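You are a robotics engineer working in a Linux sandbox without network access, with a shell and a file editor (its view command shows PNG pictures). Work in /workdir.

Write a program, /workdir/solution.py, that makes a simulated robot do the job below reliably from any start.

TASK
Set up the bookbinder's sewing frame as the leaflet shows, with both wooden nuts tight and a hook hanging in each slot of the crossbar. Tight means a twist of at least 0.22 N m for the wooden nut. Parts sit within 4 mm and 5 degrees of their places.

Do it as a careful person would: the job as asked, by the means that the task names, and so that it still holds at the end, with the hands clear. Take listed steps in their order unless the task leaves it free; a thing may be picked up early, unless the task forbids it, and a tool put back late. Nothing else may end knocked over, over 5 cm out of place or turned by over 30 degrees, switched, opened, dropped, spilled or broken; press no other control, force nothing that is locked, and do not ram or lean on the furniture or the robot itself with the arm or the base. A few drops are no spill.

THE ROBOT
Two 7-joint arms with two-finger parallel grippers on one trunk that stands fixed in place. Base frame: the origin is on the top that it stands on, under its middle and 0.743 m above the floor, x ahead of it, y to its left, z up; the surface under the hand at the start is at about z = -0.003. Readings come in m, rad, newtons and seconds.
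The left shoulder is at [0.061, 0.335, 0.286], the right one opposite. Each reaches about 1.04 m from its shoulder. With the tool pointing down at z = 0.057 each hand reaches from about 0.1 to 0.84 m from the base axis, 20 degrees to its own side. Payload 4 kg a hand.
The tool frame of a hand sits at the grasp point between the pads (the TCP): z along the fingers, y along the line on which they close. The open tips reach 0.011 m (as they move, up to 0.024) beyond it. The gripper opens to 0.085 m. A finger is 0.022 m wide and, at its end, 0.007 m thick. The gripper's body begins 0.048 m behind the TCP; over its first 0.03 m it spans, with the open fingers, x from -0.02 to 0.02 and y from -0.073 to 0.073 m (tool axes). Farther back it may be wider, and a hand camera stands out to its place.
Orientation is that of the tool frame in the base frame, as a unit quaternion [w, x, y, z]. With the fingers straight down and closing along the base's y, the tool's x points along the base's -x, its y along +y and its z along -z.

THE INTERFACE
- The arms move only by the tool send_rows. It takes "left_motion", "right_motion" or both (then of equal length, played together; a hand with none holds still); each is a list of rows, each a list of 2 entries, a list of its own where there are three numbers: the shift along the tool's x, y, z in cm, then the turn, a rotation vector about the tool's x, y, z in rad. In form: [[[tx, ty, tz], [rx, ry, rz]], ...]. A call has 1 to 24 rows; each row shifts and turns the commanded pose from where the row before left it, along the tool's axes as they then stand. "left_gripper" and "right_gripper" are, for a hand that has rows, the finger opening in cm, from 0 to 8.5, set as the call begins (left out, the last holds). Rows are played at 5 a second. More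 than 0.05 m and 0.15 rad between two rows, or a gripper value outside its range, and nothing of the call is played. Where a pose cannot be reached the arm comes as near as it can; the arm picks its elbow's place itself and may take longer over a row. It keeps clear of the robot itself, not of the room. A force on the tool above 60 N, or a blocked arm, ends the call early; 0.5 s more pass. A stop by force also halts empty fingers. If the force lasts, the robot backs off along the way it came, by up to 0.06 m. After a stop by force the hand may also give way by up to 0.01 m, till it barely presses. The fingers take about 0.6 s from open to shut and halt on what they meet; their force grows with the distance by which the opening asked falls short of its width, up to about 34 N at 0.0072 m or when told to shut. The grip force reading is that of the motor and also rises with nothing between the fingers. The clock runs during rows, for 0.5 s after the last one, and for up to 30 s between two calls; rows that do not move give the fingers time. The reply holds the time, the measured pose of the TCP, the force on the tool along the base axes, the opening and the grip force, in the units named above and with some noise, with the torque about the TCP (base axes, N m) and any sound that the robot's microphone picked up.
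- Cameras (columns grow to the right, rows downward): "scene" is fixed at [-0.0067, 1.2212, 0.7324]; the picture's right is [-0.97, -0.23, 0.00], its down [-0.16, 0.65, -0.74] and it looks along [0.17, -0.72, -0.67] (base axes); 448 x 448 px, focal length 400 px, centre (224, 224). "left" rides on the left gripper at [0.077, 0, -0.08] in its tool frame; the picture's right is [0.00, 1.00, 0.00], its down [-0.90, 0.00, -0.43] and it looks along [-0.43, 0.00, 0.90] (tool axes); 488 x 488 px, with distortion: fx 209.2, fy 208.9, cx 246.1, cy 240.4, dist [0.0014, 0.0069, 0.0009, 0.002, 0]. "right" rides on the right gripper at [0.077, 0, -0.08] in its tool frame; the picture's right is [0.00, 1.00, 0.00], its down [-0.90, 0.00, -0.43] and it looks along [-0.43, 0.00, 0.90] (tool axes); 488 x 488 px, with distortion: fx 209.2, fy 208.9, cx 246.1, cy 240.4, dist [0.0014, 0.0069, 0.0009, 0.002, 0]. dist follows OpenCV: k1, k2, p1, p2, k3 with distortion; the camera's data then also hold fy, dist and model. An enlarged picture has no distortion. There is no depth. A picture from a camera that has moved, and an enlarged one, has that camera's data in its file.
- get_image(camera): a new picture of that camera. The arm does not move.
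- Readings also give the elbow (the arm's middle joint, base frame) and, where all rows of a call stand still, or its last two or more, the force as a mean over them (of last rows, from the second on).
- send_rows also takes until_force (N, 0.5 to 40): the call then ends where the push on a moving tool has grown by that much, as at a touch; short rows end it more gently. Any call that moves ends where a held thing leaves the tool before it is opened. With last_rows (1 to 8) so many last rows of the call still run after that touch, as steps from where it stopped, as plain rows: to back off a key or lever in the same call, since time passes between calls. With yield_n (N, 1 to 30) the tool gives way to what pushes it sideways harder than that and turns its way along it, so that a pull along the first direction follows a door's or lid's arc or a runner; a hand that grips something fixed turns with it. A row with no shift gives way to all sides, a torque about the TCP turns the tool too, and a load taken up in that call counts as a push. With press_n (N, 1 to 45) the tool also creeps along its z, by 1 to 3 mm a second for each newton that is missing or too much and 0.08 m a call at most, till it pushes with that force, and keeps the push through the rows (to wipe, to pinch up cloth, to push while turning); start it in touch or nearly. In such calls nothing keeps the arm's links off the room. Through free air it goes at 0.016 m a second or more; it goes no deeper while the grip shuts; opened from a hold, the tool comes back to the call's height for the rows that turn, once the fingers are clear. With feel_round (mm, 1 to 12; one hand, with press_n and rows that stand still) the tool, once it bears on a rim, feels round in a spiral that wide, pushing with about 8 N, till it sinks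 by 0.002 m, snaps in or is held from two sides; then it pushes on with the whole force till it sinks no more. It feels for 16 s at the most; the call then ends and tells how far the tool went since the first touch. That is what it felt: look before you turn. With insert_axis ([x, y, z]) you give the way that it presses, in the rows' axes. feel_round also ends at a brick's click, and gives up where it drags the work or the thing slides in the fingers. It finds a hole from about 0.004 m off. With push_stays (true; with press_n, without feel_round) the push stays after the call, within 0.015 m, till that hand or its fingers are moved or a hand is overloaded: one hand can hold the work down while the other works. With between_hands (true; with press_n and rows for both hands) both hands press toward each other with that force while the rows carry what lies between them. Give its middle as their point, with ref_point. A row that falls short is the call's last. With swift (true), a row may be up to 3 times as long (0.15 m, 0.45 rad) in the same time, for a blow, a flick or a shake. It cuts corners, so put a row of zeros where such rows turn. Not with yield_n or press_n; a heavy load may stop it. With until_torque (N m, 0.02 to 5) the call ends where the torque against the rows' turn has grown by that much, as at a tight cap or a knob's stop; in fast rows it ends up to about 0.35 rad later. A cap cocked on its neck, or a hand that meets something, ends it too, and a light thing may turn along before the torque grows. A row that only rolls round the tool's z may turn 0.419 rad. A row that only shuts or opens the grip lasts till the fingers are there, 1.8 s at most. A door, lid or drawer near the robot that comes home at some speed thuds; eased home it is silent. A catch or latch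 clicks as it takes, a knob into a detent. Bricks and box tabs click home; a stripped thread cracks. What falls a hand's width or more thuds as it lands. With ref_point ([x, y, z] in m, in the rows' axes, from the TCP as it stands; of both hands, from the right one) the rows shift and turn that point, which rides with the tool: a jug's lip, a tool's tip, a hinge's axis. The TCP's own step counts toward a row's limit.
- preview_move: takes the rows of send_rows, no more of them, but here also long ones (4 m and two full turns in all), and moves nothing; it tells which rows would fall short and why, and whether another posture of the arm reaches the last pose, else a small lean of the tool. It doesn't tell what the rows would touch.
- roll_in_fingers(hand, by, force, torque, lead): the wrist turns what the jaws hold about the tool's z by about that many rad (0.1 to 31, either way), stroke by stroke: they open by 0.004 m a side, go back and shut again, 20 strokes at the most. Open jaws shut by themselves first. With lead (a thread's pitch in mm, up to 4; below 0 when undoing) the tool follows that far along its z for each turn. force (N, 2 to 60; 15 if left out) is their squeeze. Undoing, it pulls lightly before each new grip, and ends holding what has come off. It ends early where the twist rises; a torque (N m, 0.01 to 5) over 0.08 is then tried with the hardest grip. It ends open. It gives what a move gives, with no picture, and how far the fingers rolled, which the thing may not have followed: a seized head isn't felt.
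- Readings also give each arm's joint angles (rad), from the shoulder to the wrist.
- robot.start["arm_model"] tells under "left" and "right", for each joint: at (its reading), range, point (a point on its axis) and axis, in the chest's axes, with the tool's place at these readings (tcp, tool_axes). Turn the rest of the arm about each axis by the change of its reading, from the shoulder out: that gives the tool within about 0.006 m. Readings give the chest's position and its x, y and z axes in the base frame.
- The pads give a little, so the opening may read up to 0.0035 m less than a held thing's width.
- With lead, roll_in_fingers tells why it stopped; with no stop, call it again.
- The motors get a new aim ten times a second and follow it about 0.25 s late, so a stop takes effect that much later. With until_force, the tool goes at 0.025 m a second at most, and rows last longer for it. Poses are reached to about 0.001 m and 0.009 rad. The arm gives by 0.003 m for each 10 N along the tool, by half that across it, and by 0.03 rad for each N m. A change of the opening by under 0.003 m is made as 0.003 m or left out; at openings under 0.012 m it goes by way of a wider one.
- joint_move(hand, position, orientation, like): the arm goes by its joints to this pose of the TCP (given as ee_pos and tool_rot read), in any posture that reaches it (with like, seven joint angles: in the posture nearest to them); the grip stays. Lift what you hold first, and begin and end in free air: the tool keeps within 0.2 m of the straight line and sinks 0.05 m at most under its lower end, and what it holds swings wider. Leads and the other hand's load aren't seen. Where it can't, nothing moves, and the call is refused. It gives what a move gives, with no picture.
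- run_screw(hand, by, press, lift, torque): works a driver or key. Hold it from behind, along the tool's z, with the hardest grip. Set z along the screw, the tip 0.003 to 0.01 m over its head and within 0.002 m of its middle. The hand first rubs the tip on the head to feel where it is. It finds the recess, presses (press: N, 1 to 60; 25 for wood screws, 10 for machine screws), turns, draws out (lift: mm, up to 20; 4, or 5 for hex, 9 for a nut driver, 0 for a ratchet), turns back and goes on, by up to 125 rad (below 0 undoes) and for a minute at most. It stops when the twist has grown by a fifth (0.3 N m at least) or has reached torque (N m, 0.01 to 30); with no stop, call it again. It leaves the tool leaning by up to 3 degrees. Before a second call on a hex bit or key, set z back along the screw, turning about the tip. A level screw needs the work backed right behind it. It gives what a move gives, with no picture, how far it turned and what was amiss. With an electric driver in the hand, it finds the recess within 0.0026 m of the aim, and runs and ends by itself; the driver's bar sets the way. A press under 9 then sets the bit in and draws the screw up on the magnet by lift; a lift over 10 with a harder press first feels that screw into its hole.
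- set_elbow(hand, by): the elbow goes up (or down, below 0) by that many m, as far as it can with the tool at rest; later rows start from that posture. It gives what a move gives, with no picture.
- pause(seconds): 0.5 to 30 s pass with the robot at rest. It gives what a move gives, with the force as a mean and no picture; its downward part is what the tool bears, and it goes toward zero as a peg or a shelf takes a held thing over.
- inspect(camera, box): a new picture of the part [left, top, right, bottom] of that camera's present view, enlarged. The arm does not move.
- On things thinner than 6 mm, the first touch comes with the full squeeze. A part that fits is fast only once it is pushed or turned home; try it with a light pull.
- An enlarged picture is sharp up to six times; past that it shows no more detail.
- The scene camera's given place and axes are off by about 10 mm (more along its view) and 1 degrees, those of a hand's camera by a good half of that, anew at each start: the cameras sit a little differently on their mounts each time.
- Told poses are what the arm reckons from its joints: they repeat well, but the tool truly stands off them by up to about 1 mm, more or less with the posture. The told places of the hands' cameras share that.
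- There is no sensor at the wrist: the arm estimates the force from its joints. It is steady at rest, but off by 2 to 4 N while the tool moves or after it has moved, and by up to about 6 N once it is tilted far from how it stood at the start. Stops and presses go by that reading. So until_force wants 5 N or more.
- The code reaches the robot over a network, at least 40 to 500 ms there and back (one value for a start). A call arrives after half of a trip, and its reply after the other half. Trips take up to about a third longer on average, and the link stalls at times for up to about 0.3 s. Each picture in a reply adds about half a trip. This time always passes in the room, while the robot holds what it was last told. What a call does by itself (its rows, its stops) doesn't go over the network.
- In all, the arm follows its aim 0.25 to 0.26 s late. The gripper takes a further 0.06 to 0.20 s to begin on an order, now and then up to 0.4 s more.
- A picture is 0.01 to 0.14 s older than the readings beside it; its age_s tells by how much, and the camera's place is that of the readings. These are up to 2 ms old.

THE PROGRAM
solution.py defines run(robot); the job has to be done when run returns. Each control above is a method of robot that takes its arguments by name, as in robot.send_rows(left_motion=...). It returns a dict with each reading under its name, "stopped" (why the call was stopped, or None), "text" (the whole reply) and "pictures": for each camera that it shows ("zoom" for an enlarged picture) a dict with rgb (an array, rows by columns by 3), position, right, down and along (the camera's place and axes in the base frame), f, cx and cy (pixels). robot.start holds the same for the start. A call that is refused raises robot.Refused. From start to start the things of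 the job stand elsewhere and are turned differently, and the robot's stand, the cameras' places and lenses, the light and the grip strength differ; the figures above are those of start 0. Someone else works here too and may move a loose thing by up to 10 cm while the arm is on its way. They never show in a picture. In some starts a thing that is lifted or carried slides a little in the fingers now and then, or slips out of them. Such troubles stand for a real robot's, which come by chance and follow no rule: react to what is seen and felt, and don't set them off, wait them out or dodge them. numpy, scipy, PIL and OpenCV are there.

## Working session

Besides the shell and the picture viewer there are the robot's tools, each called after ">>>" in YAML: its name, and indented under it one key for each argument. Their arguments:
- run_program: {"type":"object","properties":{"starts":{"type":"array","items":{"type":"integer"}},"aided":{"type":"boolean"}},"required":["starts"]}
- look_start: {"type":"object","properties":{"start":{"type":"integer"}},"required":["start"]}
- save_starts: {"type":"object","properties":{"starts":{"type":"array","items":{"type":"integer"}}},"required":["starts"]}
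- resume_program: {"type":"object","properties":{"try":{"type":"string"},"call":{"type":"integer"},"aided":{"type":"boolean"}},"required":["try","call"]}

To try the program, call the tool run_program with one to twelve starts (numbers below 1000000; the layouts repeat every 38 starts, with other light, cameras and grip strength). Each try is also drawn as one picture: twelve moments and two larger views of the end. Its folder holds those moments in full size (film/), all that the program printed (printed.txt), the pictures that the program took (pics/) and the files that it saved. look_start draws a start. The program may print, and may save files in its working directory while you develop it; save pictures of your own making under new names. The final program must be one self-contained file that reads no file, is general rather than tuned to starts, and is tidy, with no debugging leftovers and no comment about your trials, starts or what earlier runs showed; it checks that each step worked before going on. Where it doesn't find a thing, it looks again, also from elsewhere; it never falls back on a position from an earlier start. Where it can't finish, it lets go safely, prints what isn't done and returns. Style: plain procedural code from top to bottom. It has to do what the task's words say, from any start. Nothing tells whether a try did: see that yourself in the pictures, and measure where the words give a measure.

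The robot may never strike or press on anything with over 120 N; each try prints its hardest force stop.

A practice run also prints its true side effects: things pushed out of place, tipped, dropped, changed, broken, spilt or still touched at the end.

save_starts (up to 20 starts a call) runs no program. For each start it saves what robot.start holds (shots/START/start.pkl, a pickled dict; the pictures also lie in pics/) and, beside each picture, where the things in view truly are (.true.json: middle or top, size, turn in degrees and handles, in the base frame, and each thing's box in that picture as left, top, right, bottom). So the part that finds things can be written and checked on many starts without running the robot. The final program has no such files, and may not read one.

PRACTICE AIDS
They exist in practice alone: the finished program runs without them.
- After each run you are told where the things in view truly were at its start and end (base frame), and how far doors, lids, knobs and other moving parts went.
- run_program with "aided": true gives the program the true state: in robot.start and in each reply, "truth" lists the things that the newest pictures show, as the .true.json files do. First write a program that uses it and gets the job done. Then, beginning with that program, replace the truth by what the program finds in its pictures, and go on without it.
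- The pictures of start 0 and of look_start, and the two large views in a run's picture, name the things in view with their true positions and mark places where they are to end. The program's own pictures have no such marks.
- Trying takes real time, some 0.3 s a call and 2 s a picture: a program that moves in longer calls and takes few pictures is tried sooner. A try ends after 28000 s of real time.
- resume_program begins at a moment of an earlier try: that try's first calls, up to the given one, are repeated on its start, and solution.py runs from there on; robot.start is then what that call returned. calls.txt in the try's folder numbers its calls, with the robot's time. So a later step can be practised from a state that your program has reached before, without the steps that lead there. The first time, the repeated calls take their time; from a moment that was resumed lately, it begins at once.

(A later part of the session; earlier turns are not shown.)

```bash
cd /workdir && cat src/a_base.py src/b_see.py
```

```text
"""Sets up the bookbinder's sewing frame: uprights, crossbar, nuts, hooks.

The hand cameras are calibrated and the table is mapped first. Each part is then found, measured
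from close by, picked up, measured again in the hand, lowered onto its seat by feel and checked.
Lengths are in m and angles in rad; a pose is a 4 x 4 matrix, in the base frame unless said otherwise.
"""
from types import SimpleNamespace

import cv2
import numpy as np
from numpy.linalg import inv, norm
from scipy.ndimage import correlate1d, maximum_filter1d
from scipy.optimize import least_squares
from scipy.spatial import ConvexHull, cKDTree
from scipy.spatial.transform import Rotation

SIDE = {"left": 1, "right": -1}
OTHER = {"left": "right", "right": "left"}
SHOULDER = {hand: np.array([0.06, 0.33 * side, 0.2858]) for hand, side in SIDE.items()}
UPPER_ARM, FOREARM, WRIST = 0.4208, 0.3144, 0.3095
JOINT_LOW = np.array([-3.05, -2.19, -3.05, 0.2, -3.05, 0.1, -3.05])
JOINT_HIGH = np.array([3.05, 2.19, 3.05, 2.53, 3.05, 2.04, 3.05])
WIDE_OPEN = 0.085
SPARE = 0.016  # how much wider than a part the fingers come down on it
PAD = 0.01  # from the finger tips back to where they hold a part
HOVER = 0.07
SURVEY_HEIGHT = 0.42
VOXEL, CELL = 0.01, 0.002
STILL = [[0, 0, 0], [0, 0, 0]]

job = SimpleNamespace()


class Trouble(Exception):
    """A step did not go as it should."""


# ---------------------------------------------------------------- poses

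def shift(x=0.0, y=0.0, z=0.0):
    offset = np.stack(np.broadcast_arrays(x, y, z), -1)
    pose = np.zeros(offset.shape[:-1] + (4, 4)) + np.eye(4)
    pose[..., :3, 3] = offset
    return pose


def turn(axis, angle):
    i, j = {"x": (1, 2), "y": (2, 0), "z": (0, 1)}[axis]
    pose = np.zeros(np.shape(angle) + (4, 4)) + np.eye(4)
    pose[..., i, i] = pose[..., j, j] = np.cos(angle)
    pose[..., j, i], pose[..., i, j] = np.sin(angle), -np.sin(angle)
    return pose


def motion(step):
    """The pose that shifts by step[:3] and turns by the rotation vector step[3:6]."""
    pose = shift(*step[:3])
    pose[:3, :3] = Rotation.from_rotvec(step[3:6]).as_matrix()
    return pose


def rotation_vector(pose):
    return Rotation.from_matrix(pose[..., :3, :3]).as_rotvec()


def downward(yaw=0.0, tilt=0.0):
    """Fingers down, leaning by tilt toward the camera's side."""
    return turn("z", yaw) @ turn("y", np.pi + tilt)


def apply(pose, points):
    return points @ np.swapaxes(pose[..., :3, :3], -1, -2) + pose[..., None, :3, 3]


def unit(vectors):
    return vectors / (norm(vectors, axis=-1, keepdims=True) + 1e-12)


def grid(*axes):
    return np.stack(np.meshgrid(*axes, indexing="ij"), -1).reshape(-1, len(axes))


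# ---------------------------------------------------------------- the arms' shape

def links(hand, joints):
    """Elbow, wrist and tool pose at these joint angles."""
    side = SIDE[hand]
    a = np.moveaxis(joints * [-side, 1, side, 1, side, 1, side], -1, 0)
    elbow = shift(*SHOULDER[hand]) @ turn("z", a[0]) @ turn("y", a[1]) @ shift(z=UPPER_ARM)
    wrist = elbow @ turn("z", a[2]) @ turn("y", a[3]) @ shift(z=FOREARM)
    tool = wrist @ turn("z", a[4]) @ turn("y", a[5]) @ turn("z", a[6] + np.pi) @ shift(z=WRIST)
    return elbow[..., :3, 3], wrist[..., :3, 3], tool


def posture(hand, tool):
    """Joint angles for a tool pose with the elbow up; out of reach gives a straight elbow."""
    wrist = tool[..., :3, 3] - WRIST * tool[..., :3, 2] - SHOULDER[hand]
    span = norm(wrist, axis=-1)
    azimuth = np.arctan2(wrist[..., 1], wrist[..., 0])
    bend = np.arccos(np.clip((span**2 - UPPER_ARM**2 - FOREARM**2) / (2 * UPPER_ARM * FOREARM), -1, 1))
    lean = np.arccos(wrist[..., 2] / span) - np.arctan2(FOREARM * np.sin(bend), UPPER_ARM + FOREARM * np.cos(bend))
    rest = turn("y", -lean - bend) @ turn("z", -azimuth) @ tool @ turn("z", np.pi)
    joints = np.stack([-azimuth, lean, 0 * lean, bend, np.arctan2(rest[..., 1, 2], rest[..., 0, 2]),
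                       np.arccos(np.clip(rest[..., 2, 2], -1, 1)), np.arctan2(rest[..., 2, 1], -rest[..., 2, 0])], -1)
    side = SIDE[hand]
    return joints * [side, 1, 1, 1, side, 1, side]


def station(hand, azimuth, radius, height, roll, tilt=0.0):
    """A tool pose in polar terms about the arm's base; azimuth and roll count toward the arm's own side."""
    side = SIDE[hand]
    return (shift(*SHOULDER[hand][:2]) @ turn("z", side * azimuth) @ shift(radius, 0, height)
            @ downward(np.pi + side * roll, tilt))


def polar(hand, tool):
    x, y = tool[:2, 3] - SHOULDER[hand][:2]
    return SIDE[hand] * np.arctan2(y, x), np.hypot(x, y)


def tip_length(opening):
    """How far the finger tips reach beyond the TCP."""
    return np.interp(opening, [0, 0.04, 0.06, WIDE_OPEN], [0.024, 0.0225, 0.019, 0.011])


def finger_balls(opening):
    """Balls (x, y, z, radius) that fill the fingers and the palm, in the tool frame."""
    half, tip = opening / 2, tip_length(opening)
    finger = np.array([[0, half + 0.005, tip - 0.009, 0.011], [0, half + 0.008, tip - 0.026, 0.014],
                       [0, half + 0.012, tip - 0.047, 0.019], [0, 0.038 + 0.3 * half, -0.06, 0.022],
                       [0, 0.033, -0.082, 0.027]])
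    return np.vstack([finger, finger * [1, -1, 1, 1], [0, 0, -0.077, 0.029]])


HAND_BALLS = np.array([[0.083, 0, -0.092, 0.026], [0.05, 0, -0.105, 0.026], [-0.046, 0, -0.105, 0.028],
                       [0.058, 0.025, -0.155, 0.028], [0.058, -0.025, -0.155, 0.028], [0, 0, -0.11, 0.042],
                       [0, 0, -0.16, 0.046], [0, 0, -0.21, 0.046], [0, 0, -0.26, 0.046], [0, 0, -0.31, 0.058]])
TRUNK_BALLS = np.array([[*SHOULDER[hand][:2], z, 0.05] for hand in SIDE for z in (0.03, 0.08, 0.13, 0.18, 0.23)]
                       + [[*SHOULDER[hand], 0.065] for hand in SIDE]
                       + [[0, 0, 0.02, 0.055], [0.05, 0, 0.1, 0.035], [-0.05, 0, 0.1, 0.035]]
                       + [[0, 0, z, 0.035] for z in np.arange(0.1, 1.0, 0.05)])


def moved(pose, balls):
    centres = apply(pose, balls[:, :3])
    return np.concatenate([centres, np.broadcast_to(balls[:, 3:], centres.shape[:-1] + (1,))], -1)


def arm_balls(hand, joints, opening, load=np.zeros((0, 4))):
    """Balls that fill the hand, its load (given in the tool frame) and the arm."""
    elbow, wrist, tool = links(hand, joints)
    centres = np.stack([SHOULDER[hand] + (elbow - SHOULDER[hand]) * t for t in (0.4, 0.6, 0.8, 1.0)]
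                       + [elbow + (wrist - elbow) * t for t in (0.25, 0.5, 0.75)], -2)
    arm = np.concatenate([centres, np.full(centres.shape[:-1] + (1,), 0.055)], -1)
    return np.concatenate([moved(tool, np.vstack([finger_balls(opening), HAND_BALLS, load])), arm], -2)


# ---------------------------------------------------------------- moving

def joints_now(hand):
    return np.array(job.reading[hand + "_joint angles"])


def tool_now(hand):
    w, x, y, z = job.reading[hand + "_tool_rot"]
    return motion([*job.reading[hand + "_ee_pos"], *Rotation.from_quat([x, y, z, w]).as_rotvec()])


def opening_now(hand):
    return float(np.clip(job.reading[hand + "_grip_width"], 0, WIDE_OPEN))


def note_move(hand, reading):
    """Takes in the reply to a move and checks that a held part is still there; tells whether the move ended early."""
    job.reading, part = reading, job.held[hand]
    if reading["stopped"]:
        job.aim[hand] = tool_now(hand)
    if part:
        part.pose = tool_now(hand) @ part.in_hand
        if opening_now(hand) < part.width / 2:
            lose(part)
            raise Trouble(f"the {part.kind} slipped out of the fingers")
    return bool(reading["stopped"])


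def play(hand, rows, **options):
    return note_move(hand, job.robot.send_rows(**{hand + "_motion": rows}, **options))


def follow(hand, poses, **options):
    """Moves the tool through these poses, a row each; tells whether it was stopped on the way."""
    steps = inv([job.aim[hand], *poses[:-1]]) @ poses
    rows = np.stack([100 * steps[:, :3, 3], rotation_vector(steps)], 1).tolist()
    job.aim[hand] = poses[-1]
    return any(play(hand, rows[k:k + 24], **options) for k in range(0, len(rows), 24))


def slide(hand, goal, step=0.025, **options):
    """Moves the tool straight to goal; tells whether it was stopped on the way."""
    start = job.aim[hand]
    way, spin = goal[:3, 3] - start[:3, 3], rotation_vector(inv(start) @ goal)
    shares = np.linspace(0, 1, int(max(norm(way) / step, norm(spin) / 0.12)) + 2)[1:]
    return follow(hand, [shift(*way * share) @ start @ motion([0, 0, 0, *spin * share]) for share in shares], **options)


def set_grip(hand, opening):
    play(hand, [STILL], **{hand + "_gripper": 100 * min(opening, WIDE_OPEN)})


def swing(hand, joints, splits=3):
    """Moves by the joints into this posture; a move that the arm refuses is made in halves."""
    goal = links(hand, joints)[2]
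    x, y, z, w = Rotation.from_matrix(goal[:3, :3]).as_quat()
    try:
        reading = job.robot.joint_move(hand=hand, position=goal[:3, 3].tolist(), orientation=[w, x, y, z], like=joints.tolist())
    except job.robot.Refused as refusal:
        if not splits:
            raise Trouble(f"the {hand} arm refused a move: {refusal}")
        for part_way in (posture(hand, job.aim[hand]) + joints) / 2, joints:
            swing(hand, part_way, splits - 1)
        return
    job.aim[hand] = goal
    if note_move(hand, reading):
        raise Trouble(f"the {hand} arm was stopped: {reading['stopped']}")


def crowding(hand, joints, opening, margin, load=np.zeros((0, 4)), skip=(), both_arms=True):
    """A cost for coming within margin of anything or near a joint's limit; infinite where it would touch."""
    slack = np.minimum(joints - JOINT_LOW, JOINT_HIGH - joints)
    cost = np.where(slack.min(-1) > 0, (np.maximum(1 - slack / 0.25, 0) ** 2).sum(-1), np.inf)
    possible = np.isfinite(cost)
    balls = arm_balls(hand, joints[possible], opening, load)
    centres, radii = balls[..., :3], balls[..., 3]
    others = [TRUNK_BALLS] + [part_balls(part) for part in job.parts if not any(part is other for other in skip)]
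    if both_arms:
        others.append(arm_balls(OTHER[hand], joints_now(OTHER[hand]), opening_now(OTHER[hand])))
    distance = job.obstacles.query(centres, distance_upper_bound=margin + 0.06)[0] + VOXEL / 2
    for group in others:
        for radius in np.unique(group[:, 3]):
            tree = cKDTree(group[group[:, 3] == radius, :3])
            distance = np.minimum(distance, tree.query(centres, distance_upper_bound=margin + 0.13)[0] - radius)
    walls = -(centres[..., :2] @ job.room[:, :2].T + job.room[:, 2]).max(-1)
    gaps = np.minimum(np.minimum(distance, walls), centres[..., 2] - job.table + 0.004) - radii
    cost[possible] += np.where(gaps.min(-1) > -0.004, (np.maximum(1 - gaps / margin, 0) ** 3).sum(-1), np.inf)
    return cost


def find_way(hand, goal):
    """Postures to pass on the way to goal, at most two, and the goal's own; None if no way is free."""
    def exits(tool):
        azimuth, radius = polar(hand, tool)
        outward = turn("z", SIDE[hand] * azimuth)[:3, 0]
        steps = [outward * (r - radius) + [0, 0, z - tool[2, 3]]
                 for r in (radius, 0.28, 0.42, 0.55) for z in (tool[2, 3], tool[2, 3] + 0.07, 0.33, 0.42, 0.5)]
        return posture(hand, shift(*np.transpose(steps)) @ tool)

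    def leg_cost(first, last):
        first, last = np.broadcast_arrays(first, last)
        path = first[..., None, :] + (last - first)[..., None, :] * np.linspace(0.04, 1, 25)[:, None]
        length = norm(np.diff(links(hand, path)[2][..., :3, 3], axis=-2), axis=-1).sum(-1)
        crowd = crowding(hand, path, opening_now(hand), 0.09, load_balls(hand), skip=[job.held[hand]]).mean(-1)
        return np.where(np.abs(last - first).max(-1) < 1e-6, 0, 0.2 + length + 8 * crowd * (length + 0.05))

    starts, ends = exits(job.aim[hand]), exits(goal)
    cost = leg_cost(starts[0], starts)[:, None] + leg_cost(starts[:, None], ends) + leg_cost(ends, ends[0])
    i, j = np.unravel_index(cost.argmin(), cost.shape)
    return [starts[0], starts[i], ends[j], ends[0]] if np.isfinite(cost[i, j]) else None


def travel(hand, goal):
    job.parked[hand] = False
    way = find_way(hand, goal)
    if way is None:
        raise Trouble(f"the {hand} arm finds no free way")
    for first, last in zip(way, way[1:]):
        change = np.abs(last - first)
        if change.max() > 1e-6:
            for joints in np.linspace(first, last, 2 + int(change[:6].max() / 1.1))[1:]:
                swing(hand, joints)


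def park(hand):
    """Takes the arm high up and as far to its own side as the room allows."""
    if job.parked[hand]:
        return
    options = grid(np.arange(-0.3, 1.7, 0.15), [0.3, 0.45])
    poses = station(hand, *options.T, SURVEY_HEIGHT, np.clip(-joints_now(hand)[6], -2.4, 2.4))
    cost = crowding(hand, posture(hand, poses), opening_now(hand), 0.09) - options @ [1, 1]
    if norm(poses[cost.argmin(), :3, 3] - job.aim[hand][:3, 3]) > 0.1:
        travel(hand, poses[cost.argmin()])
    job.parked[hand] = True


def load_balls(hand):
    part = job.held[hand]
    return np.zeros((0, 4)) if part is None else moved(part.in_hand @ inv(part.pose), part_balls(part))


def hand_with(part):
    return next((hand for hand in SIDE if job.held[hand] is part), None)


# ---------------------------------------------------------------- pictures

def new_picture(hand, data):
    told = shift(*data["position"])
    told[:3, :3] = Rotation.from_matrix(np.column_stack([data["right"], data["down"], data["along"]])).as_matrix()
    log = np.log(np.asarray(data["rgb"], np.float32) + 12)
    picture = SimpleNamespace(
        hand=hand, told=told, pose=told @ job.mount[hand], log=log, grey=log.mean(2), size=log.shape[0],
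        focal=np.array([data["f"], data.get("fy", data["f"])]), centre=np.array([data["cx"], data["cy"]]) - 0.5,
        distortion=data.get("dist", [0] * 5), tool=tool_now(hand), opening=opening_now(hand))
    mask_fingers(picture)
    return picture


def mask_fingers(picture):
    """Marks the pixels that look past the whole hand, and those that look past its palm."""
    pixels = (np.arange(picture.size // 4) * 4 + 1.5)
    rays = unit(np.c_[(grid(pixels, pixels)[:, ::-1] - picture.centre) / picture.focal, np.ones(len(pixels) ** 2)])
    balls = moved(inv(picture.pose) @ picture.tool, finger_balls(picture.opening))
    hit = norm(np.cross(rays[:, None], balls[:, :3]), axis=-1) < balls[:, 3] + 0.002
    masks = [np.uint8(~hidden).reshape(len(pixels), -1) for hidden in (hit.any(1), hit[:, -1])]
    picture.free, picture.past_palm = (np.pad(cv2.resize(mask, (picture.size,) * 2)[3:-3, 3:-3], 3) for mask in masks)


def snap(hand):
    return new_picture(hand, job.robot.get_image(camera=hand)["pictures"][hand])


def look(hand, balls):
    """A picture and an enlargement of each of these balls (x, y, z, radius), taken once the arm has settled."""
    job.reading = job.robot.pause(seconds=0.5)
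    pictures = [snap(hand)]
    for ball in balls:
        wide = pictures[0]
        half = np.clip(wide.focal[0] * ball[3] / max(apply(inv(wide.pose), ball[None, :3])[0, 2], 0.02), wide.size / 12, wide.size / 3)
        middle = np.clip(project(wide, ball[:3]), half, wide.size - half)
        reply = job.robot.inspect(camera=hand, box=np.r_[middle - half, middle + half].round().astype(int).tolist())
        pictures.append(new_picture(hand, reply["pictures"]["zoom"]))
    return pictures


def project(picture, points):
    local = (points - picture.pose[:3, 3]) @ picture.pose[:3, :3]
    x, y = np.moveaxis(local[..., :2] / np.maximum(local[..., 2:], 1e-3), -1, 0)
    k1, k2, p1, p2, k3 = picture.distortion
    r = np.minimum(x * x + y * y, 4)
    gain = 1 + r * (k1 + r * (k2 + r * k3))
    bent = np.stack([x * gain + 2 * p1 * x * y + p2 * (r + 2 * x * x), y * gain + 2 * p2 * x * y + p1 * (r + 2 * y * y)], -1)
    return np.clip(bent * picture.focal + picture.centre, -9999, 9999).astype(np.float32)


def sample(image, pixels):
    """The image's values at pixels, of any shape; zero outside it."""
    flat = pixels.reshape(-1, 2)
    padded = np.pad(flat, ((0, 512 - len(flat) % 512), (0, 0))).reshape(-1, 512, 2)
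    values = cv2.remap(image, padded, None, cv2.INTER_LINEAR).reshape(-1, *image.shape[2:])
    return values[:len(flat)].reshape(pixels.shape[:-1] + image.shape[2:])


def plane(xs, ys, z):
    return np.stack(np.broadcast_arrays(xs[:, None], ys, z), -1)


def texture(picture, points):
    """The fine detail that the picture shows at a 2-D array of points, and where it shows them."""
    pixels = project(picture, points)
    grey = cv2.GaussianBlur(cv2.remap(picture.grey, pixels, None, cv2.INTER_LINEAR, borderMode=cv2.BORDER_REPLICATE), (0, 0), 0.7)
    free = cv2.erode(sample(picture.free, pixels), np.ones((7, 7)))
    return np.clip(128 + 350 * (grey - cv2.GaussianBlur(grey, (0, 0), 5)), 0, 255).astype(np.uint8), free


def calibrate(hand, pictures):
    """Finds how the camera sits on the hand: rays to the same feature from two pictures have to meet."""
    middle, span = np.mean([picture.told[:2, 3] for picture in pictures], 0), np.arange(-0.7, 0.7, 0.002)
    sift = cv2.SIFT_create(1200, contrastThreshold=0.02, enable_precise_upscale=True)
    features = []
    for picture in pictures:
        keys, looks = sift.detectAndCompute(*texture(picture, plane(middle[0] + span, middle[1] + span, 0.0)))
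        if len(keys) > 10:
            spots = np.array([[*(middle + span[0] + 0.002 * np.array(key.pt[::-1])), 0] for key in keys])
            features.append((picture.told, spots, unit(apply(inv(picture.pose), spots)), looks))
    pairs = []
    for i, (pose_a, spots_a, rays_a, looks_a) in enumerate(features):
        for pose_b, spots_b, rays_b, looks_b in features[:i]:
            if norm(pose_a[:3, 3] - pose_b[:3, 3]) > 0.03:
                pairs += [(pose_a, pose_b, rays_a[best.queryIdx], rays_b[best.trainIdx])
                          for best, second in cv2.BFMatcher().knnMatch(looks_a, looks_b, k=2)
                          if best.distance < 0.75 * second.distance
                          and norm(spots_a[best.queryIdx] - spots_b[best.trainIdx]) < 0.08]
    if len(pairs) < 60:
        raise Trouble(f"the {hand} camera sees too little to be calibrated")
    poses_a, poses_b, rays_a, rays_b = map(np.array, zip(*pairs))

    def misses(step, tolerance):
        a, b = poses_a @ motion(step), poses_b @ motion(step)
        base = unit(b[:, :3, 3] - a[:, :3, 3])
        ray_a, ray_b = np.einsum("nij,nj->ni", a[:, :3, :3], rays_a), np.einsum("nij,nj->ni", b[:, :3, :3], rays_b)
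        spread = np.hypot(norm(np.cross(base, ray_a), axis=1), norm(np.cross(base, ray_b), axis=1))
        return np.r_[(np.cross(ray_a, ray_b) * base).sum(1) / spread / tolerance, step / 0.02]

    step = np.zeros(6)
    for tolerance in (0.005, 0.001):
        step = least_squares(misses, step, args=(tolerance,), loss="cauchy", x_scale=0.01).x
    job.mount[hand] = motion(step)
    for picture in pictures:
        picture.pose = picture.told @ job.mount[hand]
        mask_fingers(picture)


# ---------------------------------------------------------------- the map of the table

def stereo(first, second, focal=200, half=300):
    """The points that two pictures agree on."""
    base = second.pose[:3, 3] - first.pose[:3, 3]
    across = unit(base)
    down = unit(across * across[2] - [0, 0, 1])
    span = np.arange(-half, half) / focal
    rays = down + span[:, None, None] * np.cross(down, across) + span[:, None] * across
    (left, left_free), (right, right_free) = (texture(p, p.pose[:3, 3] + rays) for p in (first, second))
    most = 16 * int(focal * norm(base) / 0.15 / 16 + 1)
    matcher = cv2.StereoSGBM_create(0, most, 7, P1=400, P2=2500, disp12MaxDiff=1, uniquenessRatio=15,
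                                    speckleWindowSize=150, speckleRange=1)
    disparity = matcher.compute(*(np.pad(np.where(free, image, 128), ((0, 0), (most, 0)), constant_values=128)
                                  for image, free in ((left, left_free), (right, right_free))))[:, most:] / 16
    rows, columns = np.indices(disparity.shape)
    partners = np.dstack([columns - disparity, rows]).astype(np.float32)
    a, b = left - np.float32(128), sample(right, partners) - np.float32(128)
    likeness = cv2.blur(a * b, (9, 9)) / np.sqrt(cv2.blur(a * a, (9, 9)) * cv2.blur(b * b, (9, 9)) + 1)
    good = (disparity > 3) & (left_free > 0) & (sample(right_free, partners) > 0) & (likeness > 0.6)
    return first.pose[:3, 3] + rays[good] * (focal * norm(base) / disparity[good, None])


def add_to_map(picture):
    """Pairs a picture with its nearest forerunners and notes the voxels that they show."""
    apart = [norm(picture.pose[:2, 3] - other.pose[:2, 3]) for other in job.pictures]
    arms = np.vstack([arm_balls(hand, joints_now(hand), WIDE_OPEN, load_balls(hand)) for hand in SIDE] + [TRUNK_BALLS])
    depth = np.full((picture.size // 4,) * 2, 9, np.float32)
    for k in [k for k in np.argsort(apart) if 0.06 < apart[k] < 0.24][:3]:
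        points = stereo(picture, job.pictures[k])
        column, row = (project(picture, points) / 4).astype(int).T
        np.minimum.at(depth, (row, column), norm(points - picture.pose[:3, 3], axis=1))
        voxels = np.unique(np.round(points / VOXEL).astype(np.int16), axis=0)
        on_robot = (norm(voxels[:, None] * VOXEL - arms[:, :3], axis=-1) < arms[:, 3] + 0.035).any(1)
        job.votes.append(voxels[~on_robot])
    picture.depth = cv2.erode(depth % 9, np.ones((2, 2)))
    job.pictures.append(picture)


def rebuild_map():
    """A voxel counts if two pairs saw it and few pictures saw through it; the room ends where the table does."""
    voxels, votes = np.unique(np.vstack(job.votes), axis=0, return_counts=True)
    points, votes = voxels[votes > 1] * VOXEL, votes[votes > 1]
    seen_through = sum(sample(picture.depth, project(picture, points) / 4 - 0.5)
                       > norm(points - picture.pose[:3, 3], axis=1) + 0.04 for picture in job.pictures)
    points = points[seen_through < votes / 2]
    points = points[cKDTree(points).query(points, 8)[0][:, -1] < 0.025]
    on_part = cKDTree(np.vstack(job.erased)).query(points)[0] < 0.036
    points = points[~on_part | (points[:, 2] < job.table + 0.012)]
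    height = points[:, 2] - job.table
    job.cloud = points
    level = np.median(height[cKDTree(points[:, :2]).query(points[:, :2], 25)[1]], 1)
    job.obstacles = cKDTree(points[(height > 0.045) | (np.minimum(height, level) > 0.018)])
    job.ground = cKDTree(points[(np.abs(height) < 0.016) & (level < 0.018), :2])
    job.room = ConvexHull(np.vstack([job.known_free, job.ground.data])).equations


def first_look(hand):
    """Rolls and tilts the hand above where it starts, which calibrates its camera and begins the map."""
    azimuth, radius = polar(hand, job.aim[hand])
    radius, way = min(radius, 0.48), np.sign(-joints_now(hand)[6])
    views = [(0, roll * way, 0) for roll in (2.4, 1.2, 0, -1.2, -2.4)]
    views += [(-0.09, -2.1 * way, -0.45), (-0.06, -1.57 * way, -0.3), (-0.1, -1.0 * way, 0.45), (-0.12, -1.57 * way, 0)]
    pictures = []
    for nearer, roll, tilt in views:
        swing(hand, posture(hand, station(hand, azimuth, radius + nearer, SURVEY_HEIGHT, roll, tilt)))
        pictures.append(snap(hand))
    calibrate(hand, pictures)
    for picture in pictures:
        add_to_map(picture)
    rebuild_map()


def sweep(hand, spot, reach):
    """Takes pictures from high above every free stretch of the table within reach of spot."""
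    roll = np.copysign(1.57 - 0.6 * (job.surveys % 3), -joints_now(hand)[6])
    poses = np.array([station(hand, azimuth, radius, SURVEY_HEIGHT, roll)
                      for radius in (0.3, 0.44, 0.56) for azimuth in np.arange(-0.9, 1.7, 0.07 / radius)])
    while len(poses):
        eyes = apply(poses, np.array([[0.077, 0, -0.08]]))[:, 0, :2]
        fresh = cKDTree([(9, 9)] + [picture.pose[:2, 3] for picture in job.pictures]).query(eyes)[0] > 0.12
        wanted = fresh & (job.ground.query(eyes)[0] < 0.12) & (norm(eyes - spot, axis=1) < reach)
        wanted &= crowding(hand, posture(hand, poses), WIDE_OPEN, 0.09, both_arms=False) < 0.3
        if not wanted.any():
            break
        k = np.where(wanted, norm(poses[:, :3, 3] - job.aim[hand][:3, 3], axis=1), np.inf).argmin()
        park(OTHER[hand])
        if find_way(hand, poses[k]):
            travel(hand, poses[k])
            add_to_map(snap(hand))
            rebuild_map()
        poses = np.delete(poses, k, 0)


def survey(spot=(0, 0), reach=9.0):
    """Maps the table within reach of spot anew; the first time, the cameras are calibrated too."""
    if job.surveys:
        job.votes, job.pictures = [np.round(job.cloud / VOXEL).astype(np.int16)] * 4, []
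        job.erased = [np.zeros((0, 3))] + [part_balls(part)[:, :3] for part in job.parts]
    else:
        for hand in SIDE:
            slide(hand, shift(z=SURVEY_HEIGHT - job.aim[hand][2, 3]) @ job.aim[hand], 0.04)
        for hand in SIDE:
            first_look(hand)
    for hand in sorted(SIDE, key=lambda hand: norm(job.aim[hand][:2, 3] - spot)) if job.surveys else SIDE:
        sweep(hand, spot, reach)
    job.surveys += 1


def begin(robot):
    job.robot, job.reading = robot, robot.start
    job.aim = {hand: tool_now(hand) for hand in SIDE}
    job.mount = {hand: np.eye(4) for hand in SIDE}
    job.held = {hand: None for hand in SIDE}
    job.parts, job.pictures, job.votes, job.erased = [], [], [], [np.zeros((0, 3))]
    job.table, job.scale, job.surveys, job.troubles = 0.0, 1.0, 0, 0
    job.bed, job.seats, job.doubts, job.lost_at = None, [], [], None
    job.parked = {hand: False for hand in SIDE}
    around = turn("z", np.arange(8) * np.pi / 4)[:, :2, 0]
    job.known_free = np.vstack([job.aim[hand][:2, 3] + 0.15 * around for hand in SIDE]
                               + [SHOULDER[hand][:2] + [-0.15, 0] + 0.3 * around for hand in SIDE])
```

```bash
cd /workdir && cat src/c_parts.py src/d_find.py
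```

```text
# ---------------------------------------------------------------- the parts' shapes, at their nominal size

def line(start, end, radius=0.0):
    """Edge points (position, direction, radius); with a radius, the edge is one flank of a rod."""
    start, way = np.array(start, float), np.subtract(end, start)
    count = int(np.clip(norm(way) / 0.003, 3, 8) + norm(way) / 0.02)
    spots = start + way * np.linspace(0.12, 0.88, count)[:, None]
    return np.c_[spots, np.tile([*unit(way), radius], (count, 1))]


def rod(radius, bottom, top):
    return np.vstack([line((0, 0, bottom), (0, 0, top), side * radius) for side in (1, -1)])


def ring(radius, z, x=0.0, count=24):
    axes = turn("z", np.arange(count) * 2 * np.pi / count)
    return np.c_[radius * axes[:, :3, 0] + [x, 0, z], axes[:, :3, 1], np.zeros(count)]


def oblong(half_x, half_y, z, x=0.0, y=0.0):
    corners = [(x + i * half_x, y + j * half_y, z) for i, j in ((1, 1), (-1, 1), (-1, -1), (1, -1))]
    return np.vstack([line(corners[k - 1], corners[k]) for k in range(4)])


def bow(radius, z, wire):
    """Both flanks of a wire ring in the x-z plane that is open toward -x."""
    axes = turn("y", np.linspace(-0.9, 3.3, 16))
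    return np.vstack([np.c_[radius * axes[:, :3, 0] + [0, 0, z], axes[:, :3, 2], np.full(16, side * wire)]
                      for side in (1, -1)])


POST_X, SLOT_X = (-0.135, 0.135), (-0.063, 0.0, 0.063)
PITCH = 0.002
BED_HEIGHT, TENON, SHOULDER_HEIGHT, UPRIGHT_HEIGHT, BAR_HEIGHT, STAND_HEIGHT = 0.034, 0.026, 0.177, 0.213, 0.02, 0.075

# Origins: the middle of the bed's slot, on its top; the underside of a hook's knob; else the middle of the underside.
EDGES = {
    "bed": np.vstack([oblong(0.1695, 0.0945, -0.0015, y=-0.049), oblong(0.104, 0.0037, -0.001)]
                     + [oblong(0.0102, 0.0102, -0.0012, x) for x in POST_X]),
    "upright": np.vstack([rod(0.012, 0.04, 0.164), rod(0.007, 0.178, 0.2), ring(0.017, TENON), ring(0.017, 0.034),
                          ring(0.016, 0.17), ring(0.016, SHOULDER_HEIGHT), ring(0.007, SHOULDER_HEIGHT, count=12),
                          ring(0.004, UPRIGHT_HEIGHT, count=12)]),
    "tenon": np.vstack([oblong(0.0101, 0.0101, 0.001)]
                       + [line((x, y, 0), (x, y, 0.02)) for x, y in grid([-0.0101, 0.0101], [-0.0101, 0.0101])]),
    "crossbar": np.vstack([oblong(0.16, 0.0169, BAR_HEIGHT - 0.0015)] + [ring(0.0076, BAR_HEIGHT, x) for x in POST_X]
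                          + [oblong(0.0118, 0.0028, BAR_HEIGHT - 0.0012, x) for x in SLOT_X]),
    "chamfers": np.vstack([oblong(0.0132, 0.0042, BAR_HEIGHT, x) for x in SLOT_X]),
    "nut": np.vstack([ring(0.0072, 0), ring(0.0198, 0.0008), rod(0.0198, 0, 0.018), ring(0.0198, 0.0172),
                      ring(0.018, 0.0185), ring(0.0156, 0.0222)]),
    "hook": np.vstack([ring(0.0091, 0), ring(0.008, 0.015), rod(0.0095, 0, 0.014)]),
    "rail": np.vstack([line((-0.035, y, -0.0005), (0.035, y, -0.0005)) for y in (-0.0158, 0.0158)]),
    "shank": rod(0.00185, -0.036, 0),
    "bow": bow(0.0075, -0.0443, 0.00185),
}
# Solid pieces on a part's z axis: bottom, top, half length, half width (0 for a round piece).
SOLIDS = {
    "bed": [],
    "upright": [(0.001, TENON, 0.0101, 0.0101), (TENON, 0.034, 0.017, 0), (0.034, 0.17, 0.012, 0),
                (0.17, SHOULDER_HEIGHT, 0.016, 0), (SHOULDER_HEIGHT, 0.21, 0.007, 0), (0.21, UPRIGHT_HEIGHT, 0.004, 0)],
    "crossbar": [(0, BAR_HEIGHT - 0.0015, 0.16, 0.017)],
    "nut": [(0, 0.0175, 0.0198, 0), (0.0175, 0.0222, 0.0156, 0)],
    "hook": [(0, 0.0135, 0.0091, 0), (0.0135, 0.015, 0.008, 0)],
}
BALLS = {
    "bed": np.zeros((0, 4)),
    "upright": np.array([[0, 0, z, 0.016] for z in np.linspace(0.016, 0.176, 9)] + [[0, 0, 0.204, 0.009]]),
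    "crossbar": np.array([[x, 0, 0.01, 0.018] for x in np.linspace(-0.145, 0.145, 15)]),
    "nut": np.array([[0, 0, 0.01, 0.02]]),
    "hook": np.array([[0, 0, z, 0.011] for z in (0.007, -0.018, -0.042)]),
}


def sized(pose):
    """A pose that is given at the nominal size, at the size of this kit."""
    return pose * [1, 1, 1, 0] + shift(*np.moveaxis(pose[..., :3, 3] * job.scale, -1, 0)) * [0, 0, 0, 1]


def stands(pose):
    return pose[2, 2] > 0.7


def new_part(kind, pose):
    return SimpleNamespace(kind=kind, pose=pose, home=pose, in_hand=None, width=None, seat=None, tight=False)


def part_balls(part):
    return moved(part.pose, BALLS[part.kind] * job.scale)


def hides(kind, pose, eye, points, slack):
    """Which of points a part, grown by slack, hides from eye."""
    start = apply(inv(pose), points) / job.scale
    way = apply(inv(pose), eye[None]) / job.scale - start + 1e-9
    hidden = np.zeros(len(points), bool)
    for bottom, top, length, width in SOLIDS[kind]:
        box = np.array([[-length, -(width or length), bottom], [length, width or length, top]]) + [[-slack], [slack]]
        shares = (box[:, None] - start) / way
        enter, leave = np.maximum(shares.min(0).max(-1), 0), np.minimum(shares.max(0).min(-1), 1)
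        nearest = np.clip(-(start * way)[:, :2].sum(1) / (way[:, :2] ** 2).sum(1), enter, leave)
        hidden |= (enter < leave) & ((width > 0) | (norm((start + way * nearest[:, None])[:, :2], axis=1) < length + slack))
    return hidden


# ---------------------------------------------------------------- measuring a part

OFFSETS = np.linspace(-2, 2, 65)
SLOPE = cv2.getGaussianKernel(13, 2)[:, 0] * np.arange(-6, 7) / 0.8
FAINT = 0.01  # the squared step in log colour at which an edge counts half
STIFFNESS = 0.02
STARTS = 100


def outline(picture, pose, edges):
    """Where edges lie as seen from a picture: points, their directions, the ways across them and a pixel's size."""
    centres = apply(pose, edges[:, :3] * job.scale)
    along = edges[:, 3:6] @ np.swapaxes(pose[..., :3, :3], -1, -2)
    sight = centres - picture.pose[:3, 3]
    across = unit(np.cross(along, sight))
    pixel = np.abs(sight @ picture.pose[:3, 2])[..., None] / picture.focal[0]
    return centres + across * edges[:, 6:] * job.scale, along, across, pixel


def in_sight(picture, part, points):
    pixels, in_gap = project(picture, points), np.abs(apply(inv(picture.tool), points)[:, 1]) < picture.opening / 2
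    free = np.where(in_gap, sample(picture.past_palm, pixels), sample(picture.free, pixels)) > 0
    for other in job.parts:
        if other is not part:
            pose = picture.tool @ other.in_hand if other is job.held[picture.hand] else other.pose
            free &= ~hides(other.kind, pose, picture.pose[:3, 3], points, 0.001)
    return free & ~hides(part.kind, part.pose, picture.pose[:3, 3], points, -0.0003)


def edge_profiles(part, pictures, edges, reach, axes):
    """The contrast along a line across each edge point, and how far each way of moving the part moves the point on it."""
    strengths, rates = [np.zeros((0, len(OFFSETS)))], [np.zeros((0, 8))]
    for picture in pictures:
        seen = in_sight(picture, part, outline(picture, part.pose, edges)[0])
        points, along, across, pixel = outline(picture, part.pose, edges[seen])
        width = np.maximum(reach, 2.5 * pixel)
        patch = (points[:, None, None] + (across * width)[:, None, None] * OFFSETS[:, None, None]
                 + (along * np.maximum(pixel, 0.0003))[:, None, None] * np.arange(-2, 3)[:, None])
        profiles = sample(picture.log, project(picture, patch)).mean(2)
        strengths.append((correlate1d(profiles, SLOPE, axis=1, mode="nearest") ** 2).sum(-1))
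        arms = points - part.pose[:3, 3]
        rates.append(np.c_[across @ axes[:3, :3], np.cross(points - axes[:3, 3], across) @ axes[:3, :3],
                           np.cross(arms, across) @ part.pose[:3, 2], (arms * across).sum(1)] / width)
    return np.vstack(strengths), np.vstack(rates)


def fit(part, pictures, leeway, reaches, names, axes=None):
    """Moves a part until its edges lie on those in the pictures; returns the share of them that is there.

    leeway holds how far it may be off: three shifts and three turns along axes (by default the base frame's, set
    at the part), a turn about its own axis, and its size. The edges with these names are sought within each of
    reaches in turn.
    """
    axes = shift(*part.pose[:3, 3]) if axes is None else axes
    edges, random, travelled = np.vstack([EDGES[name] for name in names]), np.random.default_rng(0), np.zeros(8)
    for reach in reaches:
        strength, rate = edge_profiles(part, pictures, edges, reach, axes)
        if len(rate) < 12:
            return 0.0
        rate, stiffness = rate * leeway, STIFFNESS * len(rate)
        crests = strength / (strength + FAINT) * (strength == maximum_filter1d(strength, 3))
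        steps = random.normal(size=(STARTS, 8)) * np.linspace(0, 1.5 * reach / reaches[0], STARTS)[:, None]
        for blur in np.geomspace(0.35, 0.12, 8):
            bell = np.exp(-0.5 * ((OFFSETS[:, None] - OFFSETS) / blur) ** 2)
            cells = np.arange(len(rate)), np.clip(np.round(16 * steps @ rate.T + 32), 0, 64).astype(int)
            weights, pulls = (crests @ bell)[cells], (crests * OFFSETS @ bell)[cells]
            normal = np.tensordot(weights, rate[:, :, None] * rate[:, None], 1) + np.eye(8) * stiffness * blur**2
            steps = np.linalg.solve(normal, (pulls @ rate - travelled * stiffness * blur**2)[..., None])[..., 0]
        step = steps[(weights.sum(1) - stiffness / 2 * ((travelled + steps) ** 2).sum(1)).argmax()]
        travelled += step
        part.pose = axes @ motion(step * leeway) @ inv(axes) @ part.pose @ turn("z", step[6] * leeway[6])
        job.scale *= 1 + step[7] * leeway[7]
    near = np.abs(OFFSETS - (rate @ step)[:, None]) < 0.3
    return float(((strength * near).max(1) > 0.4 * (strength.max(1) + 0.002)).mean())


# ---------------------------------------------------------------- finding a part

def overhead(points):
    """Log colours relative to the table at a level 2-D array of points, blended from the pictures above them."""
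    ground = np.c_[job.ground.data, np.full(job.ground.n, job.table)]
    total, weights = np.zeros(points.shape), 1e-9
    for picture in job.pictures:
        pixels = project(picture, ground[norm(ground[:, :2] - picture.pose[:2, 3], axis=1) < 0.45])
        table = sample(picture.log, pixels)[sample(picture.free, pixels) > 0]
        if len(table):
            pixels = project(picture, points)
            weight = (sample(picture.free, pixels) * unit(picture.pose[:3, 3] - points)[..., 2] ** 12)[..., None]
            total, weights = total + (sample(picture.log, pixels) - np.median(table, 0)) * weight, weights + weight
    return (total / weights).astype(np.float32)


def new_chart(height):
    """The table from above: its colours at this height, how high things rise, and where it is bare."""
    corner = job.ground.mins
    points = plane(*(np.arange(low, high, CELL) for low, high in zip(corner, job.ground.maxes)), job.table + height)
    colours, relief = overhead(points), np.full(points.shape[:2], -1, np.float32)
    cells = np.clip((job.cloud[:, :2] - corner) / CELL, 0, np.array(relief.shape) - 1).astype(int)
    np.maximum.at(relief, tuple(cells.T), job.cloud[:, 2] - job.table)
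    bare = ((job.ground.query(points[..., :2], distance_upper_bound=0.012)[0] < 1)
            & (np.ptp(cv2.blur(colours, (5, 5)), axis=-1) < 0.2) & (np.abs(colours[..., 1]) < 0.5))
    return SimpleNamespace(corner=corner, colours=colours, relief=cv2.dilate(relief, np.ones((13, 13))), bare=np.float32(bare))


def look_up(chart, image, spots, places):
    """What an image of the chart shows at places that are given relative to level poses."""
    points = apply(spots, np.pad(places * job.scale, ((0, 0), (0, 1))))[..., :2]
    return sample(image, np.float32((points - chart.corner) / CELL)[..., ::-1])


def circle(radius, count):
    return radius * turn("z", np.arange(count) * 2 * np.pi / count)[:, :2, 0]


# Weights of red, green and blue; places seen from above that are dark in that mix; places that are light.
MARKS = {
    "bed": ([0.4, 0.4, 0.2], grid([-0.135, -0.085, -0.04, 0, 0.04, 0.085, 0.135], [0]),
            np.vstack([grid([-0.135, -0.08, 0, 0.08, 0.135], [-0.02, 0.02]), grid([-0.156, -0.115, 0.115, 0.156], [0])])),
    "crossbar": ([0.4, 0.4, 0.2], grid(POST_X + SLOT_X, [0]),
                 np.vstack([grid(SLOT_X, [-0.01, 0.01]), grid([-0.1, -0.032, 0.032, 0.1], [0])])),
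    "nut": ([-0.6, 1.4, 0], np.vstack([[0, 0], circle(0.013, 8)]), circle(0.031, 16)),
    "hook": ([-0.5, -0.5, 1], np.vstack([[0, 0], circle(0.005, 4)]), circle(0.018, 10)),
}
BESIDE = grid([-0.035, 0, 0.035], [-0.035, 0.035])


def marked_spots(chart, kind):
    """Level poses on the table, scored by how well the part's dark and light marks show there."""
    mix, dark, light = MARKS[kind]
    image = chart.colours @ np.float32(mix)
    smooth = cv2.GaussianBlur(image, (0, 0), 5 if kind == "nut" else 2.5)
    pits = np.argwhere((smooth == cv2.erode(smooth, np.ones((5, 5)))) & (smooth < cv2.blur(image, (31, 31)) - 0.06))
    seeds = shift(*(chart.corner + CELL * (pits[:, None] + grid([-1, 0, 1], [-1, 0, 1])).reshape(-1, 2)).T, job.table)
    variants = turns(1 if kind in ("nut", "hook") else 520) @ shift(-dark[0, 0] * job.scale)
    scores = [np.sort(look_up(chart, image, seeds @ variant, light), 1)[:, len(light) // 8]
              - look_up(chart, image, seeds @ variant, dark).max(1) for variant in variants]
    return seeds @ variants[np.argmax(scores, 0)], np.max(scores, 0)


def places_as_high(chart, low, high):
    cells = 2 * np.argwhere((chart.relief[::2, ::2] > low) & (chart.relief[::2, ::2] < high))
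    return shift(*(chart.corner + CELL * cells).T, job.table)


def standing_spots(chart, kind):
    """Level poses on the table, scored for a standing upright: clear edges on both flanks of a plain body."""
    spots = places_as_high(chart, 0.03, 0.4)
    edges = np.array([[0, 0, z, 0, 0, 1, 0] for z in np.linspace(0.05, 0.155, 6)])
    total, count = np.zeros(len(spots)), np.zeros(len(spots))
    for picture in job.pictures:
        seen = (sample(picture.free, project(picture, apply(spots, edges[[0, -1], :3]))) > 0).all(1)
        centres, _, across, pixel = outline(picture, spots[seen], edges)
        offsets = 0.012 * job.scale * np.array([-1, -1, -0.3, 0.3, 1, 1]) + pixel * [-1.3, 1.3, 0, 0, -1.3, 1.3]
        colours = sample(picture.log, project(picture, centres[:, :, None] + across[:, :, None] * offsets[..., None]))
        left, right = (np.sort(norm(colours[:, :, k] - colours[:, :, k + 1], axis=-1), 1)[:, 1:4].mean(1) for k in (0, 4))
        mottle = norm(np.diff(colours[:, :, 2:4].mean(2), 2, axis=1), axis=-1).mean(1)
        total[seen] += np.sqrt(np.minimum(left, 0.3) * np.minimum(right, 0.3)) - 0.5 * mottle
        count += seen
    return spots, 3 * total / (count + 2)


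def lying_spots(chart, kind):
    """Level poses on the table, scored for a lying upright: edges along its body and its pin, and none beyond."""
    spots, variants = places_as_high(chart, 0.018, 0.05), turns(90)
    edge = np.minimum(norm(cv2.morphologyEx(chart.colours, cv2.MORPH_GRADIENT, np.ones((3, 3))), axis=-1), 0.4)
    flanks = np.vstack([grid(np.linspace(-0.055, 0.055, 5), [-0.012, 0.012]), grid([0.097], [-0.007, 0.007])])
    plain = np.vstack([grid([-0.04, 0, 0.04], [0]), grid([-0.125, 0.135], [-0.012, 0.012])])
    scores = [np.sort(look_up(chart, edge, spots @ variant, flanks), 1)[:, :6].mean(1)
              - np.median(look_up(chart, edge, spots @ variant, plain), 1) for variant in variants]
    return spots @ variants[np.argmax(scores, 0)], 2 * np.max(scores, 0)


def turns(count, span=2 * np.pi):
    return turn("z", np.arange(count) * span / count)


def new_rest(search, pose, top, tries=turns(1), edges=()):
    """A way to rest: how to search, the pose over a spot, the height, what the spot leaves open, more edges."""
    return SimpleNamespace(search=search, pose=pose, top=top, tries=tries, edges=edges)


LYING = turn("y", np.pi / 2)
RESTS = {
    "bed": [new_rest(marked_spots, shift(z=BED_HEIGHT), BED_HEIGHT, turns(2))],
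    "crossbar": [new_rest(marked_spots, shift(), BAR_HEIGHT)],
    "upright": [new_rest(standing_spots, shift(), UPRIGHT_HEIGHT),
                new_rest(lying_spots, shift(-0.1, 0, 0.0165) @ LYING, 0.02, shift(np.array([-0.012, 0, 0.012])))],
    "nut": [new_rest(marked_spots, shift(), 0.022)],
    "hook": [new_rest(marked_spots, shift(z=STAND_HEIGHT), STAND_HEIGHT + 0.013, turns(8, np.pi), ["rail"])],
}


COUNT = {"crossbar": 1, "upright": 2, "nut": 2, "hook": 3}


def peaks(poses, scores, count):
    chosen = []
    while len(chosen) < count and scores.max(initial=0) > 0:
        chosen.append((poses[scores.argmax()], scores.max()))
        scores = np.where(norm(poses[:, :2, 3] - chosen[-1][0][:2, 3], axis=1) < 0.025, 0, scores)
    return chosen


def best_fit(part, poses, *how):
    """Fits a part from each of these poses, keeps the best fit and returns its support."""
    results = []
    for part.pose in poses:
        results.append((fit(part, *how), part.pose))
    support, part.pose = max(results, key=lambda result: result[0])
    return support


def views_of(pose):
    """The map's nearest pictures that show this place."""
    pictures = [p for p in job.pictures if sample(p.free, project(p, pose[None, :3, 3]))[0]]
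    return sorted(pictures, key=lambda picture: norm(picture.pose[:2, 3] - pose[:2, 3]))[:8]


def candidates(kind, count):
    """What may be parts of this kind in the map's pictures, with a merit for each; best first."""
    found = []
    for rest in RESTS[kind]:
        chart = new_chart(rest.top * job.scale if rest.top < 0.1 else 0)
        spots, scores = rest.search(chart, kind)
        rise = look_up(chart, chart.relief, spots, np.zeros((1, 2)))[:, 0]
        likely = 1 + (np.abs(rise - rest.top * job.scale) < 0.025 + 0.12 * rest.top)
        if kind in ("nut", "upright"):
            likely = likely * (0.25 + 0.75 * look_up(chart, chart.bare, spots, BESIDE).mean(1))
        for spot, score in peaks(spots, scores * likely / 2, count):
            part = new_part(kind, spot @ sized(rest.pose))
            support = best_fit(part, spot @ sized(rest.tries @ rest.pose), views_of(part.pose),
                               [0.005, 0.005, 0.002, 0, 0, 0.1, 0, 0], (0.01, 0.006, 0.003), (kind, *rest.edges))
            found.append((support + min(score, 0.4), part))
    return sorted(found, key=lambda entry: -entry[0])


def find_bed():
    """Finds the bed, and with it the size of the kit and the height of the table."""
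    found = []
    for size in (0.93, 0.975, 1.025, 1.07):
        job.scale = size
        for _, bed in candidates("bed", 2):
            job.scale = size
            support = fit(bed, views_of(bed.pose), [0.005, 0.005, 0.005, 0, 0, 0.03, 0, 0.03], (0.008, 0.004, 0.003), ["bed"])
            found.append((support, job.scale, bed))
    support, job.scale, bed = max(found, key=lambda entry: entry[0], default=(0, 1.0, None))
    if support < 0.8:
        raise Trouble("the bed is not to be seen")
    job.bed, job.table = bed, bed.pose[2, 3] - BED_HEIGHT * job.scale
    rebuild_map()


def take_stock():
    """Finds the parts that are not known; each then is an obstacle by its own shape, no longer by the map."""
    for kind, count in COUNT.items():
        if len(parts_of(kind)) < count:
            ranked = [(merit - 0.25 * sum(norm(part.pose[:3, 3] - spot) < 0.015 for spot in job.doubts), part)
                      for merit, part in candidates(kind, count + 5)]
            for merit, part in sorted(ranked, key=lambda entry: -entry[0]):
                centres = part_balls(part)[:, :3]
                known = cKDTree(np.vstack([TRUNK_BALLS, *map(part_balls, job.parts)])[:, :3]).query(centres)[0].min() < 0.018
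                if merit > 0.75 and not known and len(parts_of(kind)) < count:
                    job.parts.append(part)
                    job.erased.append(centres)
            rebuild_map()


def parts_of(kind):
    return [part for part in job.parts if part.kind == kind]
```

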